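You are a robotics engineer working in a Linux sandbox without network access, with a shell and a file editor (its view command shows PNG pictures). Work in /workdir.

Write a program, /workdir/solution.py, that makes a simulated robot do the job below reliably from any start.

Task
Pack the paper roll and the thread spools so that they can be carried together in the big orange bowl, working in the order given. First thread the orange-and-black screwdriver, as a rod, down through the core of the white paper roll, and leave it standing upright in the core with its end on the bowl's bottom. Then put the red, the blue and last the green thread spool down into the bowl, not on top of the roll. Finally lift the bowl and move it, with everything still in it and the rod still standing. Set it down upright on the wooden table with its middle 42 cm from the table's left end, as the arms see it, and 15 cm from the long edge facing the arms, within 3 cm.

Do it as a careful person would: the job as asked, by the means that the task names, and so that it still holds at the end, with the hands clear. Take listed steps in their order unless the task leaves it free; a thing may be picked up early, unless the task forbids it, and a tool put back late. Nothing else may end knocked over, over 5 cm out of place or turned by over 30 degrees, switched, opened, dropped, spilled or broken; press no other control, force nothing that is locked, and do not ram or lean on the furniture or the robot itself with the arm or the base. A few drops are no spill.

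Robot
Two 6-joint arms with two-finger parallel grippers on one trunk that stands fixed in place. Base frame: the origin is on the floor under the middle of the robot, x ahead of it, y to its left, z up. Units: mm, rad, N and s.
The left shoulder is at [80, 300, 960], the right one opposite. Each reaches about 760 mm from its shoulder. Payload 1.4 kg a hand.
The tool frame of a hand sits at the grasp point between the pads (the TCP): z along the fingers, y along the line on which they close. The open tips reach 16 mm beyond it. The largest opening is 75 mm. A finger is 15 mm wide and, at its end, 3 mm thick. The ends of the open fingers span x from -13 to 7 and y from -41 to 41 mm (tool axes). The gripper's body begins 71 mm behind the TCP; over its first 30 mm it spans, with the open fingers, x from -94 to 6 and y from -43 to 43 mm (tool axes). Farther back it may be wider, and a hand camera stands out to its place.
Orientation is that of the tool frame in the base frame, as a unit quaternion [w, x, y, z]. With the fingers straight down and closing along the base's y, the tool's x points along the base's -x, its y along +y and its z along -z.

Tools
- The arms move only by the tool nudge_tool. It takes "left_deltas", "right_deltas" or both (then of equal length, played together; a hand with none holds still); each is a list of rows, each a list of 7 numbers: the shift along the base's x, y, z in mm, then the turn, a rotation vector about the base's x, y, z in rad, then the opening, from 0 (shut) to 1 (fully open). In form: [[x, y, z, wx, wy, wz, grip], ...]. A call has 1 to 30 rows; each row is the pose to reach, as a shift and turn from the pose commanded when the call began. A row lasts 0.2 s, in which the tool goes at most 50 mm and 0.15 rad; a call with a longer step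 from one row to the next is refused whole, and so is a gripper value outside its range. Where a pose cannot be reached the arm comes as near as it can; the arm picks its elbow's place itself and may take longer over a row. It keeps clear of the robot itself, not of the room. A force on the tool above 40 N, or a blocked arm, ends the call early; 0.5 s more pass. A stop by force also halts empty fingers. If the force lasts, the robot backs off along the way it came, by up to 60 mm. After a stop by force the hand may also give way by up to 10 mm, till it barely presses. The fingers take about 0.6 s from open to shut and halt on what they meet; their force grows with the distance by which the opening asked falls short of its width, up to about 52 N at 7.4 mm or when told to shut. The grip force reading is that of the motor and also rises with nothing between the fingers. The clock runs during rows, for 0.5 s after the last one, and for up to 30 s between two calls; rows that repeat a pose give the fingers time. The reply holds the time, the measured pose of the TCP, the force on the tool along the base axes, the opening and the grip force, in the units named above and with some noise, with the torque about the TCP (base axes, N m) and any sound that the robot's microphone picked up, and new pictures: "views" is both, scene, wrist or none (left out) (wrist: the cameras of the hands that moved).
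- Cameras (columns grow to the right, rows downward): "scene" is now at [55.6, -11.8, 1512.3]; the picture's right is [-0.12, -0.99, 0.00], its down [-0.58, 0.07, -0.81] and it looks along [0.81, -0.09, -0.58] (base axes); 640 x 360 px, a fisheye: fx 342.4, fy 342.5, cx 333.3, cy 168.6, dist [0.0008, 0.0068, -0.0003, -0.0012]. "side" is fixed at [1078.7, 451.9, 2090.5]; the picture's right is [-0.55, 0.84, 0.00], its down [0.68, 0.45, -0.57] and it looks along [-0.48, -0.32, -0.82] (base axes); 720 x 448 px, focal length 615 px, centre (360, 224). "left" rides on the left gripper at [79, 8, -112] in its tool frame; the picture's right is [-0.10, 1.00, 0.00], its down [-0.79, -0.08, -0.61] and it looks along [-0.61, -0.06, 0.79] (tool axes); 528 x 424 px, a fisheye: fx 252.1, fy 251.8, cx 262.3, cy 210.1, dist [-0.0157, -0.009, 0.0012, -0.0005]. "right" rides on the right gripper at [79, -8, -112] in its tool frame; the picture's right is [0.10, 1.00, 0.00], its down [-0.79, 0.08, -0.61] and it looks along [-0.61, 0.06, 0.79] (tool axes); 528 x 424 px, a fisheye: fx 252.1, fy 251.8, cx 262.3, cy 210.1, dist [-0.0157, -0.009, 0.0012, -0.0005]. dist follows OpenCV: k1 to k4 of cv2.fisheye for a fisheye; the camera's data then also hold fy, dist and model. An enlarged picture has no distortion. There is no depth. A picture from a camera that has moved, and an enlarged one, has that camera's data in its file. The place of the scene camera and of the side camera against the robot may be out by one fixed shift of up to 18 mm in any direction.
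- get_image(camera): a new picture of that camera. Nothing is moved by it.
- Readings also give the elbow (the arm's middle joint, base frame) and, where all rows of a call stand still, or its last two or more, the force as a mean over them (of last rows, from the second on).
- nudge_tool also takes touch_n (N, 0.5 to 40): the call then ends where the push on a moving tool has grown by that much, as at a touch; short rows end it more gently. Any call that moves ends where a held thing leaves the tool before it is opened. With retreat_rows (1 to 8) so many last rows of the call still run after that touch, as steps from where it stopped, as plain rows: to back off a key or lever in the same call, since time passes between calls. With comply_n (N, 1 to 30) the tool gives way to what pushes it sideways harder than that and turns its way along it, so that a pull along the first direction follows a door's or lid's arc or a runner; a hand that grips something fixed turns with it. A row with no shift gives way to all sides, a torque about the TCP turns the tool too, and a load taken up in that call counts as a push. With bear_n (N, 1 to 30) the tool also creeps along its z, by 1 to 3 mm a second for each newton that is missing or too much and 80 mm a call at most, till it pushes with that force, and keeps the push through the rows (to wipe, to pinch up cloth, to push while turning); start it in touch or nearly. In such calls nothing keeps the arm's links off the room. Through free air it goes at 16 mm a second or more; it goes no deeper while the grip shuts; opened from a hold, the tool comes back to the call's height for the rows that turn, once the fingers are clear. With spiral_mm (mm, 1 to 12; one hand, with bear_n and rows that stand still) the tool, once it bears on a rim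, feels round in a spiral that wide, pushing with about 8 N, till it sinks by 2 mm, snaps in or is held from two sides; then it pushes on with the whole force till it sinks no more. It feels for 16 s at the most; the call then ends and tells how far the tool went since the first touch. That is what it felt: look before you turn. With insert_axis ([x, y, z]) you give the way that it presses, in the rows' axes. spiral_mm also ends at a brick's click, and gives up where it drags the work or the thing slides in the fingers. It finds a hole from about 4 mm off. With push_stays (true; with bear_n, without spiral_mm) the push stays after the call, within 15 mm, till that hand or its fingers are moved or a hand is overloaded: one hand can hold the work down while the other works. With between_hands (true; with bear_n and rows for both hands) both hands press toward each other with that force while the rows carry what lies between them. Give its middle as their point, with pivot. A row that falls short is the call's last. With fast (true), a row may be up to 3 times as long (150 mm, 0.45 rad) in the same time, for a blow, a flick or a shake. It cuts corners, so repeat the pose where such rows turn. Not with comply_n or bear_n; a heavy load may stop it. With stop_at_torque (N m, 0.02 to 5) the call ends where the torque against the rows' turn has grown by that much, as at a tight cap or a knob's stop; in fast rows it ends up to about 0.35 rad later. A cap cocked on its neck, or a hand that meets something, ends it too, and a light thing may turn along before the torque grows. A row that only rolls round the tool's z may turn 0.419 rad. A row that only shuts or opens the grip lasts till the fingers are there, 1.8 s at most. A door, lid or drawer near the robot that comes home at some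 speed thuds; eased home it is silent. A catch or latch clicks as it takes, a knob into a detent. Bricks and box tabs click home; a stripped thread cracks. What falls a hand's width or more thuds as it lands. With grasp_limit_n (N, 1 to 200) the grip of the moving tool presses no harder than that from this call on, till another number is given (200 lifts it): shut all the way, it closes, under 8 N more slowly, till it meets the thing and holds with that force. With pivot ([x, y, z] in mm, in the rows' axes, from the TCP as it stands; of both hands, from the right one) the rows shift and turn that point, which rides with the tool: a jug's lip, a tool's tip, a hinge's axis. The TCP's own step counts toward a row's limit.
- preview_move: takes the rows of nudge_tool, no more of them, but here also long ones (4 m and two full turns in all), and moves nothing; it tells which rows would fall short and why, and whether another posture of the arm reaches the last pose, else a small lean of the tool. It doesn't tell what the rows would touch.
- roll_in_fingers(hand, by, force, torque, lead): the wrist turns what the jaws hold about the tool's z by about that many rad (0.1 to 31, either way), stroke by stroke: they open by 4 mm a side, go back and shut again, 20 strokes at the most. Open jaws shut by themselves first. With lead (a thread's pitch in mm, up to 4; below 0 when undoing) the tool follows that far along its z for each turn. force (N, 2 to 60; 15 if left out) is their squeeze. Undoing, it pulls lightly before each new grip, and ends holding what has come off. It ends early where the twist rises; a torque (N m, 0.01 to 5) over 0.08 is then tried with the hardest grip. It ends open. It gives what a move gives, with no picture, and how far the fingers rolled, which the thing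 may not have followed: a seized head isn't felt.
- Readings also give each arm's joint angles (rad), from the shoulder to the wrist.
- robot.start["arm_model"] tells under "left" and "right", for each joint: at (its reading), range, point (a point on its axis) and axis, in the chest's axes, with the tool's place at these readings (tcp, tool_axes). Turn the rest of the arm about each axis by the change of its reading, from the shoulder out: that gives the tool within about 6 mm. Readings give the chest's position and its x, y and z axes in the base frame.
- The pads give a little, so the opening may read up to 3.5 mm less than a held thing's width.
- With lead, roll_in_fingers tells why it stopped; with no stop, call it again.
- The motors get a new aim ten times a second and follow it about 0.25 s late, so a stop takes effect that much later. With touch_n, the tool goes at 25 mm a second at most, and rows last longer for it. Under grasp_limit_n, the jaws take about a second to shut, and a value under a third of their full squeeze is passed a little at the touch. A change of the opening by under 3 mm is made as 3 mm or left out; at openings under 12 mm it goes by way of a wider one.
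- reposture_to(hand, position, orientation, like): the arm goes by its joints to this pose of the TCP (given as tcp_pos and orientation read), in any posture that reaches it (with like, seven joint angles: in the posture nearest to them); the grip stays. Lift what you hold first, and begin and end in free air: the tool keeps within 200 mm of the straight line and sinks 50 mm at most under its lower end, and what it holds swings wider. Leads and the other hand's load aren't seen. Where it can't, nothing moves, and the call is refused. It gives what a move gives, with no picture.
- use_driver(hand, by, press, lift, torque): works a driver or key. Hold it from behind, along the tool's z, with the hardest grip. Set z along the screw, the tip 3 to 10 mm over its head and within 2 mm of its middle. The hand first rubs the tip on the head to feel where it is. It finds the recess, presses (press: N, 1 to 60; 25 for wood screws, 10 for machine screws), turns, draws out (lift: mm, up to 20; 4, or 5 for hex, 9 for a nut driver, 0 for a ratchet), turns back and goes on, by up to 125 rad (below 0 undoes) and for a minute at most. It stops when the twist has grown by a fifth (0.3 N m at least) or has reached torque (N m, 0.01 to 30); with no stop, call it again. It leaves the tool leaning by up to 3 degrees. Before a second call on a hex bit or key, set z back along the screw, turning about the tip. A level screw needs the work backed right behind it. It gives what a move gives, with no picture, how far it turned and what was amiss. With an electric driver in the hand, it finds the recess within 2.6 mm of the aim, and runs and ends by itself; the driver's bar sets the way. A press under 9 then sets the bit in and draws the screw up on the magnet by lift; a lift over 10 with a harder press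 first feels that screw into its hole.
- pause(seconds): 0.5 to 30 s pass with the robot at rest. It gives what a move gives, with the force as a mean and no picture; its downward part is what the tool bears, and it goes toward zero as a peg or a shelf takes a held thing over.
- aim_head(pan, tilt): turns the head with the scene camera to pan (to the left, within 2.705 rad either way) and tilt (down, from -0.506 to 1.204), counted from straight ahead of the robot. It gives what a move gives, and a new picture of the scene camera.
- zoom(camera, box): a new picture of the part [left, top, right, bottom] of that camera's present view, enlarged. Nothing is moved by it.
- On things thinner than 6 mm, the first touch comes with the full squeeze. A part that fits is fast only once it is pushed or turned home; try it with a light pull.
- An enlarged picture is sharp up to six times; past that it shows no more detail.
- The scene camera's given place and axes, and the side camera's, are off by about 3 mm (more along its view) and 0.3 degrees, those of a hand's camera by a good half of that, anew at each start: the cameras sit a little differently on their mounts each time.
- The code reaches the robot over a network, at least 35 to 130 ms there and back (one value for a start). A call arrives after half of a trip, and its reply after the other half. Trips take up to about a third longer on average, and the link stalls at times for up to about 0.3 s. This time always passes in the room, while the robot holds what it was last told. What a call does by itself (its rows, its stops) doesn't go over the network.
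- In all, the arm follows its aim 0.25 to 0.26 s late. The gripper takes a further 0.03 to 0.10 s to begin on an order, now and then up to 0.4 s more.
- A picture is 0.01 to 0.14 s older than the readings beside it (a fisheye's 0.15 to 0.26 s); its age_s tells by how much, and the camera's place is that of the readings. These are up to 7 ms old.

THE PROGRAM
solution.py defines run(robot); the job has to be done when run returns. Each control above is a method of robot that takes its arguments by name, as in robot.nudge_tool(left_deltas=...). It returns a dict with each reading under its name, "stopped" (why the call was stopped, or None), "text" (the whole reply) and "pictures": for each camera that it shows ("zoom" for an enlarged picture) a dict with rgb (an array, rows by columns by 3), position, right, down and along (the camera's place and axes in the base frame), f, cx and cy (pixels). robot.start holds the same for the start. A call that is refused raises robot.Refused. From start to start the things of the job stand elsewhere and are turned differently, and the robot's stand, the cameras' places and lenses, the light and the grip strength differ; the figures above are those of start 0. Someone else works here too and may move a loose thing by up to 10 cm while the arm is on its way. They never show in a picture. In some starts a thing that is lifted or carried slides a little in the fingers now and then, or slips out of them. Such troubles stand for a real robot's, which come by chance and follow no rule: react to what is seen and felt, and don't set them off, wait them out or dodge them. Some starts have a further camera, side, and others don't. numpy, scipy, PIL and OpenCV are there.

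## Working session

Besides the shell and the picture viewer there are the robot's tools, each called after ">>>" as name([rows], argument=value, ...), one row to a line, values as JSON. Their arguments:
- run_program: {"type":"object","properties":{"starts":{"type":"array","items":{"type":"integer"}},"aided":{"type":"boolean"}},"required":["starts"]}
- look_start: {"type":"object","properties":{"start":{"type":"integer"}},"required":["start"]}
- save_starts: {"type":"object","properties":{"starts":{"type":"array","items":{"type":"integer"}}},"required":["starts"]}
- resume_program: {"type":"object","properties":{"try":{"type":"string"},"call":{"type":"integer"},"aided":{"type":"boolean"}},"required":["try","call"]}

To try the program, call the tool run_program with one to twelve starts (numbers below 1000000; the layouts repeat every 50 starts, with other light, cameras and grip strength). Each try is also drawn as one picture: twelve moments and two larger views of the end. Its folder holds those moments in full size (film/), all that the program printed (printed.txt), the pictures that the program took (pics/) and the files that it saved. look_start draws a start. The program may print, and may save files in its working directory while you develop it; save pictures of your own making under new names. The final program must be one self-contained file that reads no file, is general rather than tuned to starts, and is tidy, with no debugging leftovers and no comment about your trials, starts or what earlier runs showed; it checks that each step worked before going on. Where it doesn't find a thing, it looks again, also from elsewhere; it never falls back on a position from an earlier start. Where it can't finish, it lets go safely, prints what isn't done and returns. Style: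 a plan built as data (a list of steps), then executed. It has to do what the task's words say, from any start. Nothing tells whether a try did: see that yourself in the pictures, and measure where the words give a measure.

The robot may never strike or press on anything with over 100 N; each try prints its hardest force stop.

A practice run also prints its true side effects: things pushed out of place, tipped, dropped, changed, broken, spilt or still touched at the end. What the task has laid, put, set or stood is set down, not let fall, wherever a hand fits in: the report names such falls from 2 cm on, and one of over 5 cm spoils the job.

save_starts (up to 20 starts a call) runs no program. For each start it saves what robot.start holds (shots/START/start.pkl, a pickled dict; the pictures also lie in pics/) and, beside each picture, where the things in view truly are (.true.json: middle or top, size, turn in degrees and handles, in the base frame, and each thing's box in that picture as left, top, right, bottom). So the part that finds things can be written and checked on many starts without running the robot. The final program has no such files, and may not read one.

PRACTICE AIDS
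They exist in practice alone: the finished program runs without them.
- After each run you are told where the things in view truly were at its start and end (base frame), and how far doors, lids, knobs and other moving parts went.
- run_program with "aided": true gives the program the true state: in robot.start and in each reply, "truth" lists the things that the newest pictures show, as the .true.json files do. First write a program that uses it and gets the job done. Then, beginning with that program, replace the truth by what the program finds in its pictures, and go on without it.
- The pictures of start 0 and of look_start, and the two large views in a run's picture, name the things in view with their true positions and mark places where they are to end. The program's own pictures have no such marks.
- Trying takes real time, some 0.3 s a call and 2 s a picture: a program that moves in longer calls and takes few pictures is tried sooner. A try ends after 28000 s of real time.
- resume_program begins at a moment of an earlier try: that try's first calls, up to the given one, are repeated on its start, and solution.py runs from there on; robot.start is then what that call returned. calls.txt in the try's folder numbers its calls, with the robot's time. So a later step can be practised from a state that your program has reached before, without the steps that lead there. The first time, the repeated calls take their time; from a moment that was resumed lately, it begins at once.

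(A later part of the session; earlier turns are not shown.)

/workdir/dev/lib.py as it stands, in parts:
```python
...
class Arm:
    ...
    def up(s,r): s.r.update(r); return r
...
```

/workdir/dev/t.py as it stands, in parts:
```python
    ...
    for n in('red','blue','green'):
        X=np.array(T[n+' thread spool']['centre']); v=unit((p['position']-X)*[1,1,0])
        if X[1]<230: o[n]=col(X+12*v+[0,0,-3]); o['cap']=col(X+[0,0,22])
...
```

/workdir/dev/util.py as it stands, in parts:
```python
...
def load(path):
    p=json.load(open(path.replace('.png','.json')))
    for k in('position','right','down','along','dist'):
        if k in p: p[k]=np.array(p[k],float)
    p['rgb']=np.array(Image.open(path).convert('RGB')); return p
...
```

```bash
cd /workdir; df -h . | tail -1; mkdir -p src; cat > src/a_base.py <<'E'
"""Pack the roll and the spools in the bowl, then carry the bowl to its place.

Everything is measured in the frame of the scene camera. Each arm is tied to
that frame by pictures of the bowl from its own camera, since its readings are
off by some degrees. Lengths are in mm, angles in rad, forces in N.
"""
import itertools
from dataclasses import dataclass, field

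import cv2
import numpy as np
from scipy import ndimage
from scipy.sparse.csgraph import dijkstra
from scipy.spatial.transform import Rotation

# ---------------------------------------------------------------- the job

GOAL_FROM_LEFT_END = 420.0
GOAL_FROM_FRONT_EDGE = 150.0

PLAN = [
    {"do": "survey", "says": "find the table and the bowl"},
    {"do": "thread_rod", "says": "stand the screwdriver in the roll's core"},
    {"do": "pack_spool", "colour": "red", "says": "put the red spool into the bowl"},
    {"do": "pack_spool", "colour": "blue", "says": "put the blue spool into the bowl"},
    {"do": "pack_spool", "colour": "green", "says": "put the green spool into the bowl"},
    {"do": "carry_bowl", "says": "carry the bowl to its place"},
]

# ---------------------------------------------------------------- the things

TABLE_ABOUT = 900.0     # where the search for the table's top begins
TABLE_THICK = 40.0

# The bowl's outside as (height, radius); heights count from its foot.
BOWL_OUTSIDE = np.array([
    (0, 51.5), (5, 64.5), (12, 72), (17, 78), (22, 83.5), (28, 88.7), (35, 93.4), (42, 96.1),
    (50, 98.1), (70, 101.8), (96, 107.2), (98, 110), (100, 110), (101, 109)])
BOWL_WALL = 4.0
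BOWL_FLOOR = 7.0
RIM_HEIGHT, RIM_RADIUS = 101.0, 110.0
ROLL_TOP, ROLL_RADIUS, CORE_RADIUS = 105.0, 53.0, 19.5

# The screwdriver as (distance from its tip, radius).
ROD_SHAFT = np.array([(0, 2.5), (102, 3)])
ROD_BIT = np.array([(0, 1.5), (5, 3), (17, 3)])
ROD_KNOB = np.array([(102, 7), (105, 11.5), (111, 13.5), (132, 13.3)])
ROD_GRIP = np.array([(132, 13.3), (147, 15.4), (165, 16.5), (194, 16.3)])
ROD_BUTT = np.array([(194, 16.3), (200, 14.5), (205, 9.5), (207, 3)])
ROD_LENGTH = 207.0
ROD_HOLD = 160.0        # where the fingers take it
ROD_REST = 15.5         # height of that point when it lies on the table
ROD_DROOP = 0.05        # it then slopes down to its tip

SPOOL_HALF, SPOOL_BODY_HALF = 22.0, 18.0
SPOOL_RADIUS, SPOOL_BODY_RADIUS = 15.0, 12.6
# The threads' log(red / green) and log(blue / green), less those of the table.
THREADS = {"red": (0.70, 0.10), "blue": (-0.25, 0.52), "green": (-0.40, -0.02)}


class Trouble(Exception):
    """A step did not go as it should."""


# ---------------------------------------------------------------- geometry

X, Y, UP = np.eye(3)
RING = np.array([(np.cos(a), np.sin(a), 0.0) for a in np.arange(48) * np.pi / 24])


def norm(v):
    return np.linalg.norm(v, axis=-1)


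def unit(v):
    v = np.asarray(v, float)
    return v / np.maximum(norm(v), 1e-9)[..., None]


def flat(v):
    return np.asarray(v, float) * (1, 1, 0)


def heading(angle):
    return np.stack([np.cos(angle), np.sin(angle), np.zeros_like(angle, float)], -1)


def bearing(v):
    return np.arctan2(v[..., 1], v[..., 0])


def wrap(angle):
    return (angle + np.pi) % (2 * np.pi) - np.pi


def turn(axis, angle=1.0):
    """Rotation matrix (or a stack of them) about an axis, or of a rotation vector."""
    return Rotation.from_rotvec(np.asarray(angle, float)[..., None] * axis).as_matrix()


def rotation_vector(matrix):
    return Rotation.from_matrix(matrix).as_rotvec()


def apply(matrix, v):
    return (matrix @ np.asarray(v, float)[..., None])[..., 0]


def axes_along(z, x=(0.83, 0.47, 0.31)):
    """A frame with its z along z and its x as near to x as that allows."""
    z = unit(z)
    y = unit(np.cross(z, x))
    return np.stack(np.broadcast_arrays(np.cross(y, z), y, z), -1)


def combinations(*ranges):
    """One column for each range, together running through all their combinations."""
    return np.array(list(itertools.product(*ranges)), float).T


def ramp(value, low, high):
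    return np.clip((value - low) / (high - low), 0, 1)


def solid(profile, foot, axis=UP):
    """Points on a body of revolution."""
    rings = np.concatenate([radius * RING + height * UP for height, radius in profile])
    return foot + rings @ axes_along(axis).T


def segment_distance(points, a, b):
    along = np.clip((points - a) @ (b - a) / max((b - a) @ (b - a), 1e-9), 0, 1)
    return norm(points - a - along[..., None] * (b - a))


@dataclass
class Thing:
    """A round thing: a spool by its middle, the screwdriver by its tip (axis toward the handle)."""
    point: np.ndarray
    axis: np.ndarray

    def at(self, distance):
        return self.point + np.multiply.outer(distance, self.axis)

    def placed(self, position, axes):
        """From a hand's frame into the room."""
        return Thing(position + axes @ self.point, axes @ self.axis)

    def relative_to(self, position, axes):
        """From the room into a hand's frame."""
        return Thing((self.point - position) @ axes, self.axis @ axes)

    @property
    def lean(self):
        return np.arccos(min(abs(self.axis[2]), 1.0))


def rod_spheres(rod):
    profile = np.concatenate([ROD_SHAFT, ROD_KNOB, ROD_GRIP])
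    distances = np.r_[3:100:12, 114:192:11, 191]
    return np.c_[rod.at(distances), np.interp(distances, *profile.T)]


def spool_spheres(spool):
    profile = [(h, SPOOL_RADIUS - 2) for h in (2 - SPOOL_HALF, 0, SPOOL_HALF - 2)]
    points = solid(profile, spool.point, spool.axis)[::4]
    return np.c_[points, np.full(len(points), 2.0)]


E
cat > src/b_vision.py <<'E'
# ---------------------------------------------------------------- pictures

class View:
    """A picture with its camera."""

    def __init__(self, picture):
        self.position = np.array(picture["position"], float)
        self.axes = np.array([picture[k] for k in ("right", "down", "along")], float).T
        self.focal = np.array([picture["f"], picture.get("fy", picture["f"])])
        self.centre = np.array([picture["cx"], picture["cy"]])
        self.fisheye = picture["dist"] if picture.get("model") == "fisheye" else None
        self.size = np.array(picture["rgb"].shape[1::-1])
        self.rgb = cv2.GaussianBlur(picture["rgb"].astype(np.float32), (0, 0), 0.7)
        red, green, blue = np.moveaxis(self.rgb, -1, 0)
        white = (green + blue) / max(np.percentile(green + blue, 90), 1)
        self.maps = {
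            "orange": np.log((red + 12) / (green + 12)),
            "grey": np.log((blue + 12) / (red + 12)),
            "dark": -np.log(green + 40),
            "pale": np.log(blue + 40),
            "white": white,
            "black": -white,
        }

    def moved(self, rotation, shift):
        """The same picture, with the camera carried by a rigid motion of the room."""
        other = object.__new__(View)
        other.__dict__.update(self.__dict__)
        other.position, other.axes = rotation @ self.position + shift, rotation @ self.axes
        return other

    def project(self, points):
        local = (points - self.position) @ self.axes
        if self.fisheye is None:
            return self.centre + self.focal * local[..., :2] / np.maximum(local[..., 2:], 1e-3)
        angle = np.arctan2(norm(local[..., :2]), local[..., 2])
        bent = angle * np.polyval([*self.fisheye[::-1], 1], angle ** 2)
        return self.centre + self.focal * unit(local[..., :2]) * bent[..., None]

    def shows(self, pixels, border=3):
        return ((pixels > border) & (pixels < self.size - border)).all(-1)

    def pixels_per_mm(self, point):
        return self.focal[0] / norm(point - self.position)

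    @staticmethod
    def sample(image, pixels):
        rows = (pixels.reshape(-1, pixels.shape[-2], 2) - 0.5).astype(np.float32)
        values = [cv2.remap(image, rows[i:i + 30000], None, cv2.INTER_LINEAR,
                            borderMode=cv2.BORDER_REPLICATE) for i in range(0, len(rows), 30000)]
        return np.concatenate(values).reshape(pixels.shape[:-1] + image.shape[2:])

    def tints(self, points):
        """log(red / green), log(blue / green) and log(green) at points of the room."""
        logs = np.log(self.sample(self.rgb, self.project(points)) + 8)
        return logs - logs[..., 1:2] * (1, 0, 1) if logs.ndim else logs


def tints_at(view, points):
    return view.tints(points)[..., [0, 2, 1]]


def plane_grid(x_range, y_range, height, step):
    x, y = np.meshgrid(np.arange(*x_range, step), np.arange(*y_range, step), indexing="ij")
    return np.stack([x, y, np.full_like(x, height)], -1)


# An edge is (map, points, outward normals): the map is higher inside it than outside.

def outline(points, eye, count):
    """Evenly spaced points on the silhouette of a convex body, with their normals."""
    local = (points - eye) @ axes_along(points.mean(0) - eye)
    image = local[:, :2] / local[:, 2:]
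    hull = cv2.convexHull(image.astype(np.float32), returnPoints=False)[:, 0]
    hull = np.r_[hull, hull[0]]
    run = np.r_[0, np.cumsum(norm(np.diff(image[hull], axis=0)))]
    wanted = (np.arange(count) + 0.5) * run[-1] / count
    side = np.searchsorted(run, wanted) - 1
    share = ((wanted - run[side]) / (run[side + 1] - run[side]))[:, None]
    start, stop = points[hull[side]], points[hull[side + 1]]
    rim = start + share * (stop - start)
    normals = unit(np.cross(stop - start, rim - eye))
    return rim, normals * np.sign(((rim - points.mean(0)) * normals).sum(1))[:, None]


def flanks(profile, thing, eye, count):
    """The two long sides of a body of revolution."""
    distances = np.linspace(profile[0][0] + 2, profile[-1][0] - 2, count)
    radii = np.interp(distances, *np.transpose(profile))[:, None]
    side = unit(np.cross(thing.axis, thing.point - eye))
    points = np.concatenate([thing.at(distances) + sign * radii * side for sign in (1, -1)])
    return points, np.repeat([side, -side], count, axis=0)


def front_arc(thing, distance, radius, outward, eye, count, width=1.0):
    """The part of a ring round the thing that faces the eye."""
    middle = thing.at(distance)
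    radial = heading(np.linspace(-width, width, count)) @ axes_along(thing.axis, eye - middle).T
    points = middle + radius * radial
    normals = unit(np.cross(np.cross(thing.axis, radial), points - eye))
    return points, normals * np.sign(outward * normals @ thing.axis)[:, None]


def roll_edges(foot, eye):
    return [("white", *outline(solid([(ROLL_TOP, ROLL_RADIUS)], foot), eye, 60)),
            ("black", *outline(solid([(ROLL_TOP, CORE_RADIUS)], foot), eye, 24))]


def bowl_edges(foot, roll_foot, eye):
    return [("orange", *outline(solid(BOWL_OUTSIDE, foot), eye, 130)), *roll_edges(roll_foot, eye)]


def spool_edges(spool, eye):
    body = [(-SPOOL_BODY_HALF + 5, SPOOL_BODY_RADIUS), (SPOOL_BODY_HALF - 5, SPOOL_BODY_RADIUS)]
    edges = [("dark", *flanks(body, spool, eye, 8))]
    height = (eye - spool.point) @ spool.axis
    for end in (1, -1):
        radius = SPOOL_RADIUS if end * height > SPOOL_BODY_HALF else SPOOL_BODY_RADIUS
        edges.append(("dark", *front_arc(spool, end * SPOOL_BODY_HALF, radius, end, eye, 8, 0.8)))
    cap = np.sign(height) * np.array([SPOOL_BODY_HALF, SPOOL_HALF])
    ring = solid([(h, SPOOL_RADIUS) for h in cap], spool.point, spool.axis)
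    return edges + [("pale", *outline(ring, eye, 16))]


def rod_edges(rod, eye):
    return [("grey", *flanks(ROD_GRIP, rod, eye, 14)),
            ("orange", *flanks(ROD_KNOB[1:], rod, eye, 5)),
            ("grey", *front_arc(rod, *ROD_GRIP[0], -1, eye, 8)),
            ("grey", *front_arc(rod, *ROD_GRIP[-1], 1, eye, 8)),
            ("dark", *outline(solid(ROD_BIT, rod.point, rod.axis), eye, 12))]


def edge_pixels(view, points, normals):
    pixels = view.project(points)
    return pixels, unit(view.project(points + 0.3 * normals) - pixels)


def best_shift(view, edges, reach, steps=14, cap=0.3):
    """The shift of the edges in the picture (pixels) that suits it best, and its score."""
    line = np.linspace(-reach, reach, 2 * steps + 1)
    shifts = combinations(line, line).T[:, None]
    gap = max(1.4 * reach / steps, 1.5)
    contrasts = []
    for name, points, normals in edges:
        pixels, outward = edge_pixels(view, points, normals)
        inside, outside = (view.sample(view.maps[name], pixels + shifts + side * gap * outward)
                           for side in (-1, 1))
        contrasts.append(np.clip(inside - outside, -cap, cap) * view.shows(pixels + shifts))
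    scores = np.concatenate(contrasts, 1).mean(1) / cap
    return shifts[scores.argmax(), 0], scores.max()


def snap(view, edges, reach):
    """For each edge point the picture's own edge near it, as (point, pixel, normal, found)."""
    blur = max(1.0, reach / 8)
    offsets = np.arange(-reach - 3 * blur, reach + 3 * blur, 0.5)
    weights = np.exp(-0.5 * (offsets / reach) ** 2) * (abs(offsets) <= reach)
    matches = []
    for name, points, normals in edges:
        pixels, outward = edge_pixels(view, points, normals)
        across = view.sample(view.maps[name], pixels[:, None] + offsets[:, None] * outward[:, None])
        drop = -2 * blur * ndimage.gaussian_filter1d(across, 2 * blur, axis=1, order=1)
        peak = np.clip((drop * weights).argmax(1), 1, len(offsets) - 2)
        before, top, after = (drop[np.arange(len(peak)), peak + k] for k in (-1, 0, 1))
        fine = np.clip(0.5 * (before - after) / np.minimum(before - 2 * top + after, -1e-9), -1, 1)
        found = pixels + (offsets[peak] + 0.5 * fine)[:, None] * outward
        matches.append((points, found, outward, (top > 0.02) & view.shows(found)))
    return [np.concatenate(column) for column in zip(*matches)]


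def solve(residual, x, mean, information, scale, noise):
    """Robust least squares with a Gaussian prior; gives the estimate and its information."""
    for _ in range(3):
        r = residual(x)
        jacobian = np.stack([residual(x + step) - r for step in 1e-4 * np.eye(len(x))], 1) / 1e-4
        weighted = jacobian.T / (1 + (r / scale) ** 2) / noise ** 2
        total = weighted @ jacobian + information
        x = x - np.linalg.solve(total, weighted @ r + information @ (x - mean))
    return x, total


def fit_edges(model, mean, covariance, reach, noise=1.5):
    """Fit a model to a picture's edges.

    model(x) gives the view, a function from the eye to the edges, and the motion that x
    gives those edges' points. reach (mm) is how far off the edges may be at first.
    Returns x, its covariance and the share of the edge points that the picture bears out.
    """
    information = np.linalg.inv(covariance)

    def edges_at(x):
        view, edges, carry = model(x)
        rotation, shift = carry
        placed = [(name, p @ rotation.T + shift, n @ rotation.T)
                  for name, p, n in edges((view.position - shift) @ rotation)]
        return view, placed, lambda points: (points - shift) @ rotation

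    def pixels(x, points):
        view, _, (rotation, shift) = model(x)
        return view.project(points @ rotation.T + shift)

    view, edges, back = edges_at(mean)
    points = np.concatenate([edge[1] for edge in edges])
    scale = view.pixels_per_mm(points.mean(0))
    wanted = view.project(points) + best_shift(view, edges, reach * scale)[0]
    x, _ = solve(lambda x: (pixels(x, back(points)) - wanted).ravel(),
                 mean, mean, information, 1e3, 4 * scale)
    fine = max(2.5, 1.2 * scale)
    for band in (max(reach * scale / 3, 2 * fine), max(reach * scale / 6, 1.5 * fine), fine, fine):
        view, edges, back = edges_at(x)
        points, found, outward, good = snap(view, edges, band)
        own, found, outward = back(points[good]), found[good], outward[good]

        def residual(x):
            return ((pixels(x, own) - found) * outward).sum(1)

        x, total = solve(residual, x, mean, information, band / 4, noise * max(scale, 1))
    support = (abs(residual(x)) < 0.55 * fine).sum() / len(good)
    return x, np.linalg.inv(total), support


def fit_thing(view, thing, edges_of, shift_spread, turn_spread, reach, about=0.0):
    """The thing as the picture shows it, and how well; the spreads say how sure its place is."""
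    pivot = thing.at(about)

    def model(x):
        rotation = turn(x[3:])
        return view, lambda eye: edges_of(thing, eye), (rotation, pivot + x[:3] - rotation @ pivot)

    spread = np.r_[shift_spread, turn_spread] + 1e-4
    x, _, support = fit_edges(model, np.zeros(6), np.diag(spread ** 2), reach)
    rotation, shift = model(x)[2]
    return thing.placed(shift, rotation), support


# ---------------------------------------------------------------- finding things

@dataclass
class Table:
    height: float
    corner: np.ndarray      # where the front edge meets the left end
    inward: np.ndarray      # from the front edge
    rightward: np.ndarray   # from the left end
    tint: np.ndarray

    def inset(self, points):
        """How far points lie inside the front edge and the left end."""
        return np.minimum((points - self.corner) @ self.inward,
                          (points - self.corner) @ self.rightward)

    def grid(self, above, step):
        return plane_grid((self.corner[0], self.corner[0] + 430),
                          (-800.0, self.corner[1]), self.height + above, step)

    @property
    def goal(self):
        return (self.corner + GOAL_FROM_LEFT_END * self.rightward
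                + GOAL_FROM_FRONT_EDGE * self.inward)


def peaks(score, count, apart):
    """Indices of the highest local maxima."""
    where = np.argwhere(score == ndimage.maximum_filter(score, apart))
    return [tuple(i) for i in where[np.argsort(-score[tuple(where.T)])[:count]]]


def bowl_candidates(view, height):
    """Where a big orange patch suggests the bowl's foot."""
    grid = plane_grid((250.0, 900.0), (-600.0, 600.0), height + 65, 5)
    orange = tints_at(view, grid)[..., 0]
    orange = ramp(orange - np.median(orange), 0.15, 0.35) * view.shows(view.project(grid))
    return [grid[i] - 65 * UP for i in peaks(ndimage.gaussian_filter(orange, 14), 2, 21)]


def fit_bowl(view, foot, reach, height_spread):
    """The bowl's foot, the roll's foot and how well the picture bears them out."""
    bowl, support = fit_thing(view, Thing(foot, UP), lambda t, eye: bowl_edges(t.point, t.point, eye),
                              (100, 100, height_spread), np.zeros(3), reach)
    roll, roll_support = fit_thing(view, bowl, lambda t, eye: roll_edges(t.point, eye),
                                   (5, 5, 0), np.zeros(3), 8)
    return bowl.point, roll.point if roll_support > 0.4 else bowl.point, support


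def strongest_border(view, starts, along, outward, height):
    """The straight border of the wood beyond starts: a point on it and its outward normal."""
    distances = np.arange(0.0, 900.0, 2.0)
    points = starts[:, None] + distances[:, None] * outward + (height - starts[0, 2]) * UP
    tint = tints_at(view, points)
    wood = np.clip(tint[..., 0] - tint[..., 1], 0, None) + 0.5 * tint[..., 2]
    drop = np.clip(-ndimage.gaussian_filter1d(wood, 1.2, axis=1, order=1), 0, 0.06)
    drop *= view.shows(view.project(points)) * (np.cumsum(drop, 1) < 2.5)
    sideways = (starts - starts.mean(0)) @ along
    slopes = np.linspace(-0.1, 0.1, 41)
    rows = np.arange(len(starts))[:, None]
    scores = np.array([
        drop[rows, np.clip(np.arange(len(distances)) + np.rint(s * sideways / 2).astype(int)[:, None],
                           0, len(distances) - 1)].mean(0) for s in slopes])
    best = scores.max(0)
    first = np.argmax(best > 0.75 * best.max())
    nearest = first + best[first:first + 5].argmax()
    slope = slopes[scores[:, nearest].argmax()]
    return starts.mean(0) + distances[nearest] * outward, unit(outward - slope * along), best[nearest]


def find_table(view, foot):
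    """The table's corner, from its front edge before the bowl and its left end beside it."""
    starts = foot + np.arange(-400.0, 300.0, 10.0)[:, None] * Y - 90 * X
    front, forward, front_score = strongest_border(view, starts, Y, -X, foot[2] - TABLE_THICK)
    starts = front + np.arange(15.0, 260.0, 5.0)[:, None] * X + (foot[1] + 200 - front[1]) * Y
    left, leftward, left_score = strongest_border(view, starts, X, Y, foot[2])
    leftward = np.cross(forward, UP)
    corner = front + ((left - front) @ leftward) * leftward
    near = plane_grid((corner[0] + 20, corner[0] + 250), (corner[1] - 1000, corner[1] - 20), foot[2], 10)
    tint = np.median(tints_at(view, near).reshape(-1, 3), 0)
    return Table(foot[2], corner, -forward, -leftward, tint), min(front_score, left_score)


def behind_bowl(view, foot, points):
    """Which points the bowl hides, or lie on it in the picture."""
    mask = np.zeros(view.size[::-1], np.uint8)
    hull = cv2.convexHull(view.project(solid(BOWL_OUTSIDE + (0, 3), foot)).astype(np.int32))
    return view.sample(cv2.fillConvexPoly(mask, hull, 1), view.project(points)) > 0


def lying_rod(hold, direction, height):
    """The screwdriver on the table, with its handle at hold and its butt toward direction."""
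    axis = unit(heading(direction) + ROD_DROOP * UP)
    return Thing(flat(hold) + (height + ROD_REST) * UP - ROD_HOLD * axis, axis)


def rod_candidates(view, table, foot):
    """Where a dark grip, an orange knob and a thin shaft line up."""
    step = 3.0
    grid = table.grid(ROD_REST, step)
    tint = tints_at(view, grid) - table.tint
    seen = ~behind_bowl(view, foot, grid) & view.shows(view.project(grid))
    light = tint[..., 2] - ndimage.median_filter(tint[..., 2], 9)
    maps = {
        "grip": ramp(-tint[..., 2], 0.2, 0.6) * ramp(tint[..., 1] - tint[..., 0], 0.05, 0.25),
        "knob": ramp(tint[..., 0], 0.04, 0.2),
        "thin": ramp(abs(light), 0.03, 0.25),
    }
    parts = [("grip", 135, 190, 0, 9, 1.0), ("grip", 130, 195, 27, 33, -0.7),
             ("knob", 108, 127, 0, 8, 0.7), ("knob", 105, 130, 24, 30, -0.7),
             ("knob", 197, 205, 0, 8, 0.2), ("thin", 0, 90, 0, 4, 0.8), ("thin", 0, 90, 14, 20, -0.8)]
    offsets = plane_grid((-165.0, 166.0), (-165.0, 166.0), 0.0, step)
    directions = np.arange(72) * np.pi / 36
    scores = np.zeros((len(directions), *grid.shape[:2]), np.float32)
    for score, direction in zip(scores, directions):
        along = offsets @ heading(direction) + ROD_HOLD
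        across = abs(offsets @ heading(direction + np.pi / 2))
        for name, image in maps.items():
            masks = [(weight, (along >= a) & (along <= b) & (across >= c) & (across <= d))
                     for part, a, b, c, d, weight in parts if part == name]
            kernel = sum(weight * mask / mask.sum() for weight, mask in masks)
            score += cv2.filter2D(image * seen, -1, kernel, borderType=cv2.BORDER_CONSTANT)
    best = scores.max(0)
    return [lying_rod(grid[i], directions[scores[:, i[0], i[1]].argmax()], table.height)
            for i in peaks(best, 3, 15) if best[i] > 0.6]


def thread_colour(view, spool, table):
    """The name of the thread's colour, or None where it is no thread."""
    points = np.concatenate([front_arc(spool, h, SPOOL_BODY_RADIUS, 1, view.position, 5, 0.7)[0]
                             for h in (-8, -3, 2)])
    tint = np.median(tints_at(view, points), 0) - table.tint
    name = min(THREADS, key=lambda c: norm(tint[:2] - THREADS[c]))
    return name if norm(tint[:2] - THREADS[name]) < 0.5 and tint[2] < -0.25 else None


def spool_candidates(view, table, foot, colour):
    """Small dark patches of about that colour."""
    grid = table.grid(SPOOL_RADIUS + 3, 3.0)
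    tint = tints_at(view, grid) - table.tint
    distances = {name: norm(tint[..., :2] - mean) for name, mean in THREADS.items()}
    like = ramp(-tint[..., 2], 0.2, 0.7) * ramp(-distances[colour], -0.5, -0.2)
    like *= distances[colour] <= np.min(list(distances.values()), 0)
    score = ndimage.gaussian_filter(like, 2) - 1.5 * ndimage.gaussian_filter(like, 8)
    score[behind_bowl(view, foot, grid)] = 0
    return [grid[i] for i in peaks(score, 4, 11) if score[i] > 0.1]


def fit_spool(view, near, height):
    """The spool near a point, standing or lying, and how well the picture bears it out."""
    ray = unit(near - view.position)

    def guess(above, axis):
        return Thing(near + ray * (height + above - near[2]) / ray[2], axis)

    def score(spool):
        return best_shift(view, spool_edges(spool, view.position),
                          14 * view.pixels_per_mm(near), steps=10, cap=0.4)[1]

    lying = [guess(SPOOL_RADIUS, heading(a)) for a in np.arange(12) * np.pi / 12]
    fits = [fit_thing(view, guess(SPOOL_HALF, UP), spool_edges, (20, 20, 1), (0, 0, 0), 14),
            fit_thing(view, max(lying, key=score), spool_edges, (20, 20, 1), (0, 0, 0.3), 14)]
    return max(fits, key=lambda fit: fit[1])


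E
cat > dev/tv.py <<'E'
import sys,pickle,json,glob,time
exec(open('src/a_base.py').read()+open('src/b_vision.py').read())
np.set_printoptions(precision=1,suppress=True,linewidth=190)
for s in (0,2,3,5,8,14,16,20,24,27,31,33):
    t0=time.time()
    T,log=pickle.load(open(f'runs/005_start{s}/log.pkl','rb')); Z={t:View(list(r['pictures'].values())[0]) for t,_,r in log[:9]}
    v=Z['head']; c=bowl_candidates(v,TABLE_ABOUT)[0]; f,ro,su=fit_bowl(v,c,40,20); f,ro,su2=fit_bowl(Z['plastic bowl'],f,8,20)
    d=f-np.array(T['plastic bowl']['centre'])+[0,0,51]
    tab,sc=find_table(v,f); e=json.load(open(f'shots/{s}/pics/000_scene.true.json'))['things']; e=[t for t in e if t['name']=='table edge']+[T['table edge']]; e=e[0]['top']
    print(s,'bowl',d,round(su,2),round(su2,2),'roll',ro-f,'corner',tab.corner-d-[e[0]-145,e[1]+950,900],np.degrees(bearing(tab.inward)).round(1),round(float(sc),3),end=' ')
    cs=rod_candidates(v,tab,f); r,su=fit_thing(Z['cross screwdriver'],cs[0],rod_edges,(20,20,1),(0.0,0.0,0.15),12,ROD_HOLD)
    t=T['cross screwdriver']; print('rod',len(cs),r.at(103)-d-t['centre'],np.degrees(wrap(bearing(-r.axis)-np.radians(t['yaw']))).round(1),round(su,2))
    for n in THREADS:
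        cs=spool_candidates(v,tab,f,n); z=Z[n+' thread spool']; tr=np.array(T[n+' thread spool']['centre'])
        k=int(np.argmin([norm(c-d-tr) for c in cs])) if cs else None
        if k is None: print('   none',n,end=''); continue
        sp,su=fit_spool(z,cs[k],tab.height); print('   ',n,k,len(cs),sp.point-d-tr,round(sp.lean,1),round(su,2),thread_colour(z,sp,tab),end='')
    print(' t',round(time.time()-t0,1))
E
python3 dev/tv.py
```

```text
/dev/vda        252G  3.1G   79G   4% /
0 bowl [1.  4.9 3.4] 0.97 0.73 roll [-0.   0.5 -0. ] corner [22. -2. -0.] 0.0 0.06 rod 3 [-3.2  0.1 -2.5] -0.3 0.71
    red 0 1 [-1.5  2.3  0. ] 0.0 0.83 red    blue 0 4 [-0.5  1.3  0. ] 0.0 0.92 blue    green 0 4 [-1.5  0.9  0. ] 0.0 0.9 green t 1.5
2 bowl [14.6 -2.1 -1.2] 0.93 0.62 roll [-0.3  0.5 -0. ] corner [24.  0. -0.] 0.0 0.06 rod 3 [-0.8 -3.1 -2.4] -0.4 0.59
    red 0 1 [-1.9  2.2  0. ] 0.0 0.75 red    blue 0 4 [-1.2  2.4  0. ] 0.0 0.94 blue    green 0 4 [-1.   1.1  0. ] 0.0 0.81 green t 1.4
3 bowl [ 6.7 -2.5  2.9] 0.98 0.74 roll [ 0.2  0.1 -0. ] corner [38.  0. -0.] 0.0 0.05 rod 3 [-3.3  0.4 -2.5] -0.6 0.53
    red 0 1 [-0.9  1.7  0. ] 0.0 0.94 red    blue 0 4 [-0.8  1.9  0. ] 0.0 0.94 blue    green 0 4 [-1.5  3.2  0. ] 0.0 0.81 green t 1.3
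5 bowl [-0.2  9.3  1.1] 0.86 0.68 roll [-0.1  0.1 -0. ] corner [24. -3.  0.] 0.0 0.06 rod 3 [ 1.8 -6.  -2.3] -0.4 0.38
    red 0 1 [ 0.5 -0.   0. ] 0.0 0.92 red    blue 0 4 [0.7 0.1 0. ] 0.0 0.85 blue    green 0 4 [0.4 0.2 0. ] 0.0 0.81 green t 1.2
8 bowl [4.5 6.2 5. ] 1.0 0.79 roll [ 0.  -0.3 -0. ] corner [46.7 -5.3  0. ] -0.3 0.049 rod 3 [-6.7 -3.5 -2.4] -0.7 0.55
    red 0 2 [0.4 1.  0.1] 0.0 0.85 red    blue 0 4 [0.4 0.6 0. ] 0.0 0.85 blue    green 0 4 [0.2 1.1 0.1] 0.0 0.85 green t 1.3
14 bowl [10.8 -0.2  1.5] 0.99 0.74 roll [-0.  -0.1 -0. ] corner [25.2  0.7  0. ] -0.3 0.06 rod 3 [-5.   1.  -2.4] -0.9 0.73
    red 0 1 [1.6 2.5 0. ] 0.0 0.88 red    blue 0 4 [1.3 1.6 0. ] 0.0 0.85 blue    green 0 4 [0.3 1.8 0. ] 0.0 0.9 green t 1.3
16 bowl [0.8 3.  1.3] 0.92 0.74 roll [-0.4  0.4 -0. ] corner [27.3 -5.3 -0. ] -0.3 0.06 rod 3 [-2.7  3.3 -2.4] 2.0 0.48
    red 0 1 [-0.9 -0.2  0. ] 0.0 0.79 red    blue 0 4 [-0.5 -0.   0. ] 0.0 0.88 blue    green 0 4 [-0.7  0.3  0. ] 0.0 0.73 green t 1.3
20 bowl [6.5 1.6 1.5] 0.97 0.76 roll [ 0.3  0.3 -0. ] corner [26.9  2.7  0. ] -0.3 0.06 rod 3 [-4.1  2.5 -2.4] 1.6 0.56
    red 0 1 [1.3 3.  0. ] 0.0 0.85 red    blue 0 4 [0.7 1.2 0. ] 0.0 0.96 blue    green 0 4 [1.1 2.  0. ] 0.0 0.9 green t 1.1
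24 bowl [-4.5 -0.3  5.3] 0.81 0.63 roll [-0.7  0.6 -0. ] corner [26. -3.  0.] 0.0 0.06 rod 3 [-5.1  1.5 -2.4] -2.7 0.52
    red 0 1 [ 0.6 -0.1 -0. ] 0.0 0.73 red    blue 0 4 [ 0.3 -0.1  0. ] 0.0 0.83 blue    green 0 4 [ 0.4  0.5 -0. ] 0.0 0.81 green t 1.1
27 bowl [-7.7 -9.5  7.4] 0.95 0.71 roll [ 0.3 -0.1 -0. ] corner [41.  -6.7  0. ] 0.3 0.06 rod 3 [-2.4 -6.2 -2.4] -0.7 0.64
    red 0 1 [-1.8  0.6  0. ] 0.0 0.85 red    blue 1 4 [-1.9  0.9  0. ] 0.0 0.75 blue    green 0 4 [-1.4  0.2  0. ] 0.0 0.83 green t 1.0
31 bowl [-1.7 -3.4  3.6] 0.91 0.83 roll [-0.2  0.2 -0. ] corner [26.   0.7  0. ] -0.3 0.06 rod 3 [-7.9  2.4 -2.4] 0.6 0.42
    red 0 2 [0.3 1.4 0. ] 0.0 0.92 red    blue 2 4 [ 28.3 363.3   0. ] 0.0 0.0 None    green 0 4 [-0.5  2.3  0. ] 0.0 0.83 green t 1.3
33 bowl [-5.4  0.6  3.9] 0.97 0.7 roll [ 0.3  0.5 -0. ] corner [24.  1.  0.] 0.0 0.06 rod 3 [-1.6 -5.2 -2.4] 0.2 0.52
    red 0 1 [-1.3  3.5  0. ] 0.0 0.96 red    blue 0 4 [-1.7  2.   0. ] 0.0 0.92 blue    green 0 4 [-1.5  1.4  0. ] 0.0 0.92 green t 1.2
```

```bash
cd /workdir; ls; ls src dev; cat src/a_base.py
```

```text
dev
pics
runs
shots
solution.py
src
start0
dev:
cal.py
dev
ex2.py
ex3.py
fit0.pkl
fit0.py
fit1.pkl
fit1.py
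kin0.py
lib.py
m.png
m1.png
m2.png
mont.py
runs
shots
summ.py
t.py
tv.py
util.py
ws.py

src:
a_base.py
b_vision.py
"""Pack the roll and the spools in the bowl, then carry the bowl to its place.

Everything is measured in the frame of the scene camera. Each arm is tied to
that frame by pictures of the bowl from its own camera, since its readings are
off by some degrees. Lengths are in mm, angles in rad, forces in N.
"""
import itertools
from dataclasses import dataclass, field

import cv2
import numpy as np
from scipy import ndimage
from scipy.sparse.csgraph import dijkstra
from scipy.spatial.transform import Rotation

# ---------------------------------------------------------------- the job

GOAL_FROM_LEFT_END = 420.0
GOAL_FROM_FRONT_EDGE = 150.0

PLAN = [
    {"do": "survey", "says": "find the table and the bowl"},
    {"do": "thread_rod", "says": "stand the screwdriver in the roll's core"},
    {"do": "pack_spool", "colour": "red", "says": "put the red spool into the bowl"},
    {"do": "pack_spool", "colour": "blue", "says": "put the blue spool into the bowl"},
    {"do": "pack_spool", "colour": "green", "says": "put the green spool into the bowl"},
    {"do": "carry_bowl", "says": "carry the bowl to its place"},
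]

# ---------------------------------------------------------------- the things

TABLE_ABOUT = 900.0     # where the search for the table's top begins
TABLE_THICK = 40.0

# The bowl's outside as (height, radius); heights count from its foot.
BOWL_OUTSIDE = np.array([
    (0, 51.5), (5, 64.5), (12, 72), (17, 78), (22, 83.5), (28, 88.7), (35, 93.4), (42, 96.1),
    (50, 98.1), (70, 101.8), (96, 107.2), (98, 110), (100, 110), (101, 109)])
BOWL_WALL = 4.0
BOWL_FLOOR = 7.0
RIM_HEIGHT, RIM_RADIUS = 101.0, 110.0
ROLL_TOP, ROLL_RADIUS, CORE_RADIUS = 105.0, 53.0, 19.5

# The screwdriver as (distance from its tip, radius).
ROD_SHAFT = np.array([(0, 2.5), (102, 3)])
ROD_BIT = np.array([(0, 1.5), (5, 3), (17, 3)])
ROD_KNOB = np.array([(102, 7), (105, 11.5), (111, 13.5), (132, 13.3)])
ROD_GRIP = np.array([(132, 13.3), (147, 15.4), (165, 16.5), (194, 16.3)])
ROD_BUTT = np.array([(194, 16.3), (200, 14.5), (205, 9.5), (207, 3)])
ROD_LENGTH = 207.0
ROD_HOLD = 160.0        # where the fingers take it
ROD_REST = 15.5         # height of that point when it lies on the table
ROD_DROOP = 0.05        # it then slopes down to its tip

SPOOL_HALF, SPOOL_BODY_HALF = 22.0, 18.0
SPOOL_RADIUS, SPOOL_BODY_RADIUS = 15.0, 12.6
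# The threads' log(red / green) and log(blue / green), less those of the table.
THREADS = {"red": (0.70, 0.10), "blue": (-0.25, 0.52), "green": (-0.40, -0.02)}


class Trouble(Exception):
    """A step did not go as it should."""


# ---------------------------------------------------------------- geometry

X, Y, UP = np.eye(3)
RING = np.array([(np.cos(a), np.sin(a), 0.0) for a in np.arange(48) * np.pi / 24])


def norm(v):
    return np.linalg.norm(v, axis=-1)


def unit(v):
    v = np.asarray(v, float)
    return v / np.maximum(norm(v), 1e-9)[..., None]


def flat(v):
    return np.asarray(v, float) * (1, 1, 0)


def heading(angle):
    return np.stack([np.cos(angle), np.sin(angle), np.zeros_like(angle, float)], -1)


def bearing(v):
    return np.arctan2(v[..., 1], v[..., 0])


def wrap(angle):
    return (angle + np.pi) % (2 * np.pi) - np.pi


def turn(axis, angle=1.0):
    """Rotation matrix (or a stack of them) about an axis, or of a rotation vector."""
    return Rotation.from_rotvec(np.asarray(angle, float)[..., None] * axis).as_matrix()


def rotation_vector(matrix):
    return Rotation.from_matrix(matrix).as_rotvec()


def apply(matrix, v):
    return (matrix @ np.asarray(v, float)[..., None])[..., 0]


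def axes_along(z, x=(0.83, 0.47, 0.31)):
    """A frame with its z along z and its x as near to x as that allows."""
    z = unit(z)
    y = unit(np.cross(z, x))
    return np.stack(np.broadcast_arrays(np.cross(y, z), y, z), -1)


def combinations(*ranges):
    """One column for each range, together running through all their combinations."""
    return np.array(list(itertools.product(*ranges)), float).T


def ramp(value, low, high):
    return np.clip((value - low) / (high - low), 0, 1)


def solid(profile, foot, axis=UP):
    """Points on a body of revolution."""
    rings = np.concatenate([radius * RING + height * UP for height, radius in profile])
    return foot + rings @ axes_along(axis).T


def segment_distance(points, a, b):
    along = np.clip((points - a) @ (b - a) / max((b - a) @ (b - a), 1e-9), 0, 1)
    return norm(points - a - along[..., None] * (b - a))


@dataclass
class Thing:
    """A round thing: a spool by its middle, the screwdriver by its tip (axis toward the handle)."""
    point: np.ndarray
    axis: np.ndarray

    def at(self, distance):
        return self.point + np.multiply.outer(distance, self.axis)

    def placed(self, position, axes):
        """From a hand's frame into the room."""
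        return Thing(position + axes @ self.point, axes @ self.axis)

    def relative_to(self, position, axes):
        """From the room into a hand's frame."""
        return Thing((self.point - position) @ axes, self.axis @ axes)

    @property
    def lean(self):
        return np.arccos(min(abs(self.axis[2]), 1.0))


def rod_spheres(rod):
    profile = np.concatenate([ROD_SHAFT, ROD_KNOB, ROD_GRIP])
    distances = np.r_[3:100:12, 114:192:11, 191]
    return np.c_[rod.at(distances), np.interp(distances, *profile.T)]


def spool_spheres(spool):
    profile = [(h, SPOOL_RADIUS - 2) for h in (2 - SPOOL_HALF, 0, SPOOL_HALF - 2)]
    points = solid(profile, spool.point, spool.axis)[::4]
    return np.c_[points, np.full(len(points), 2.0)]
```

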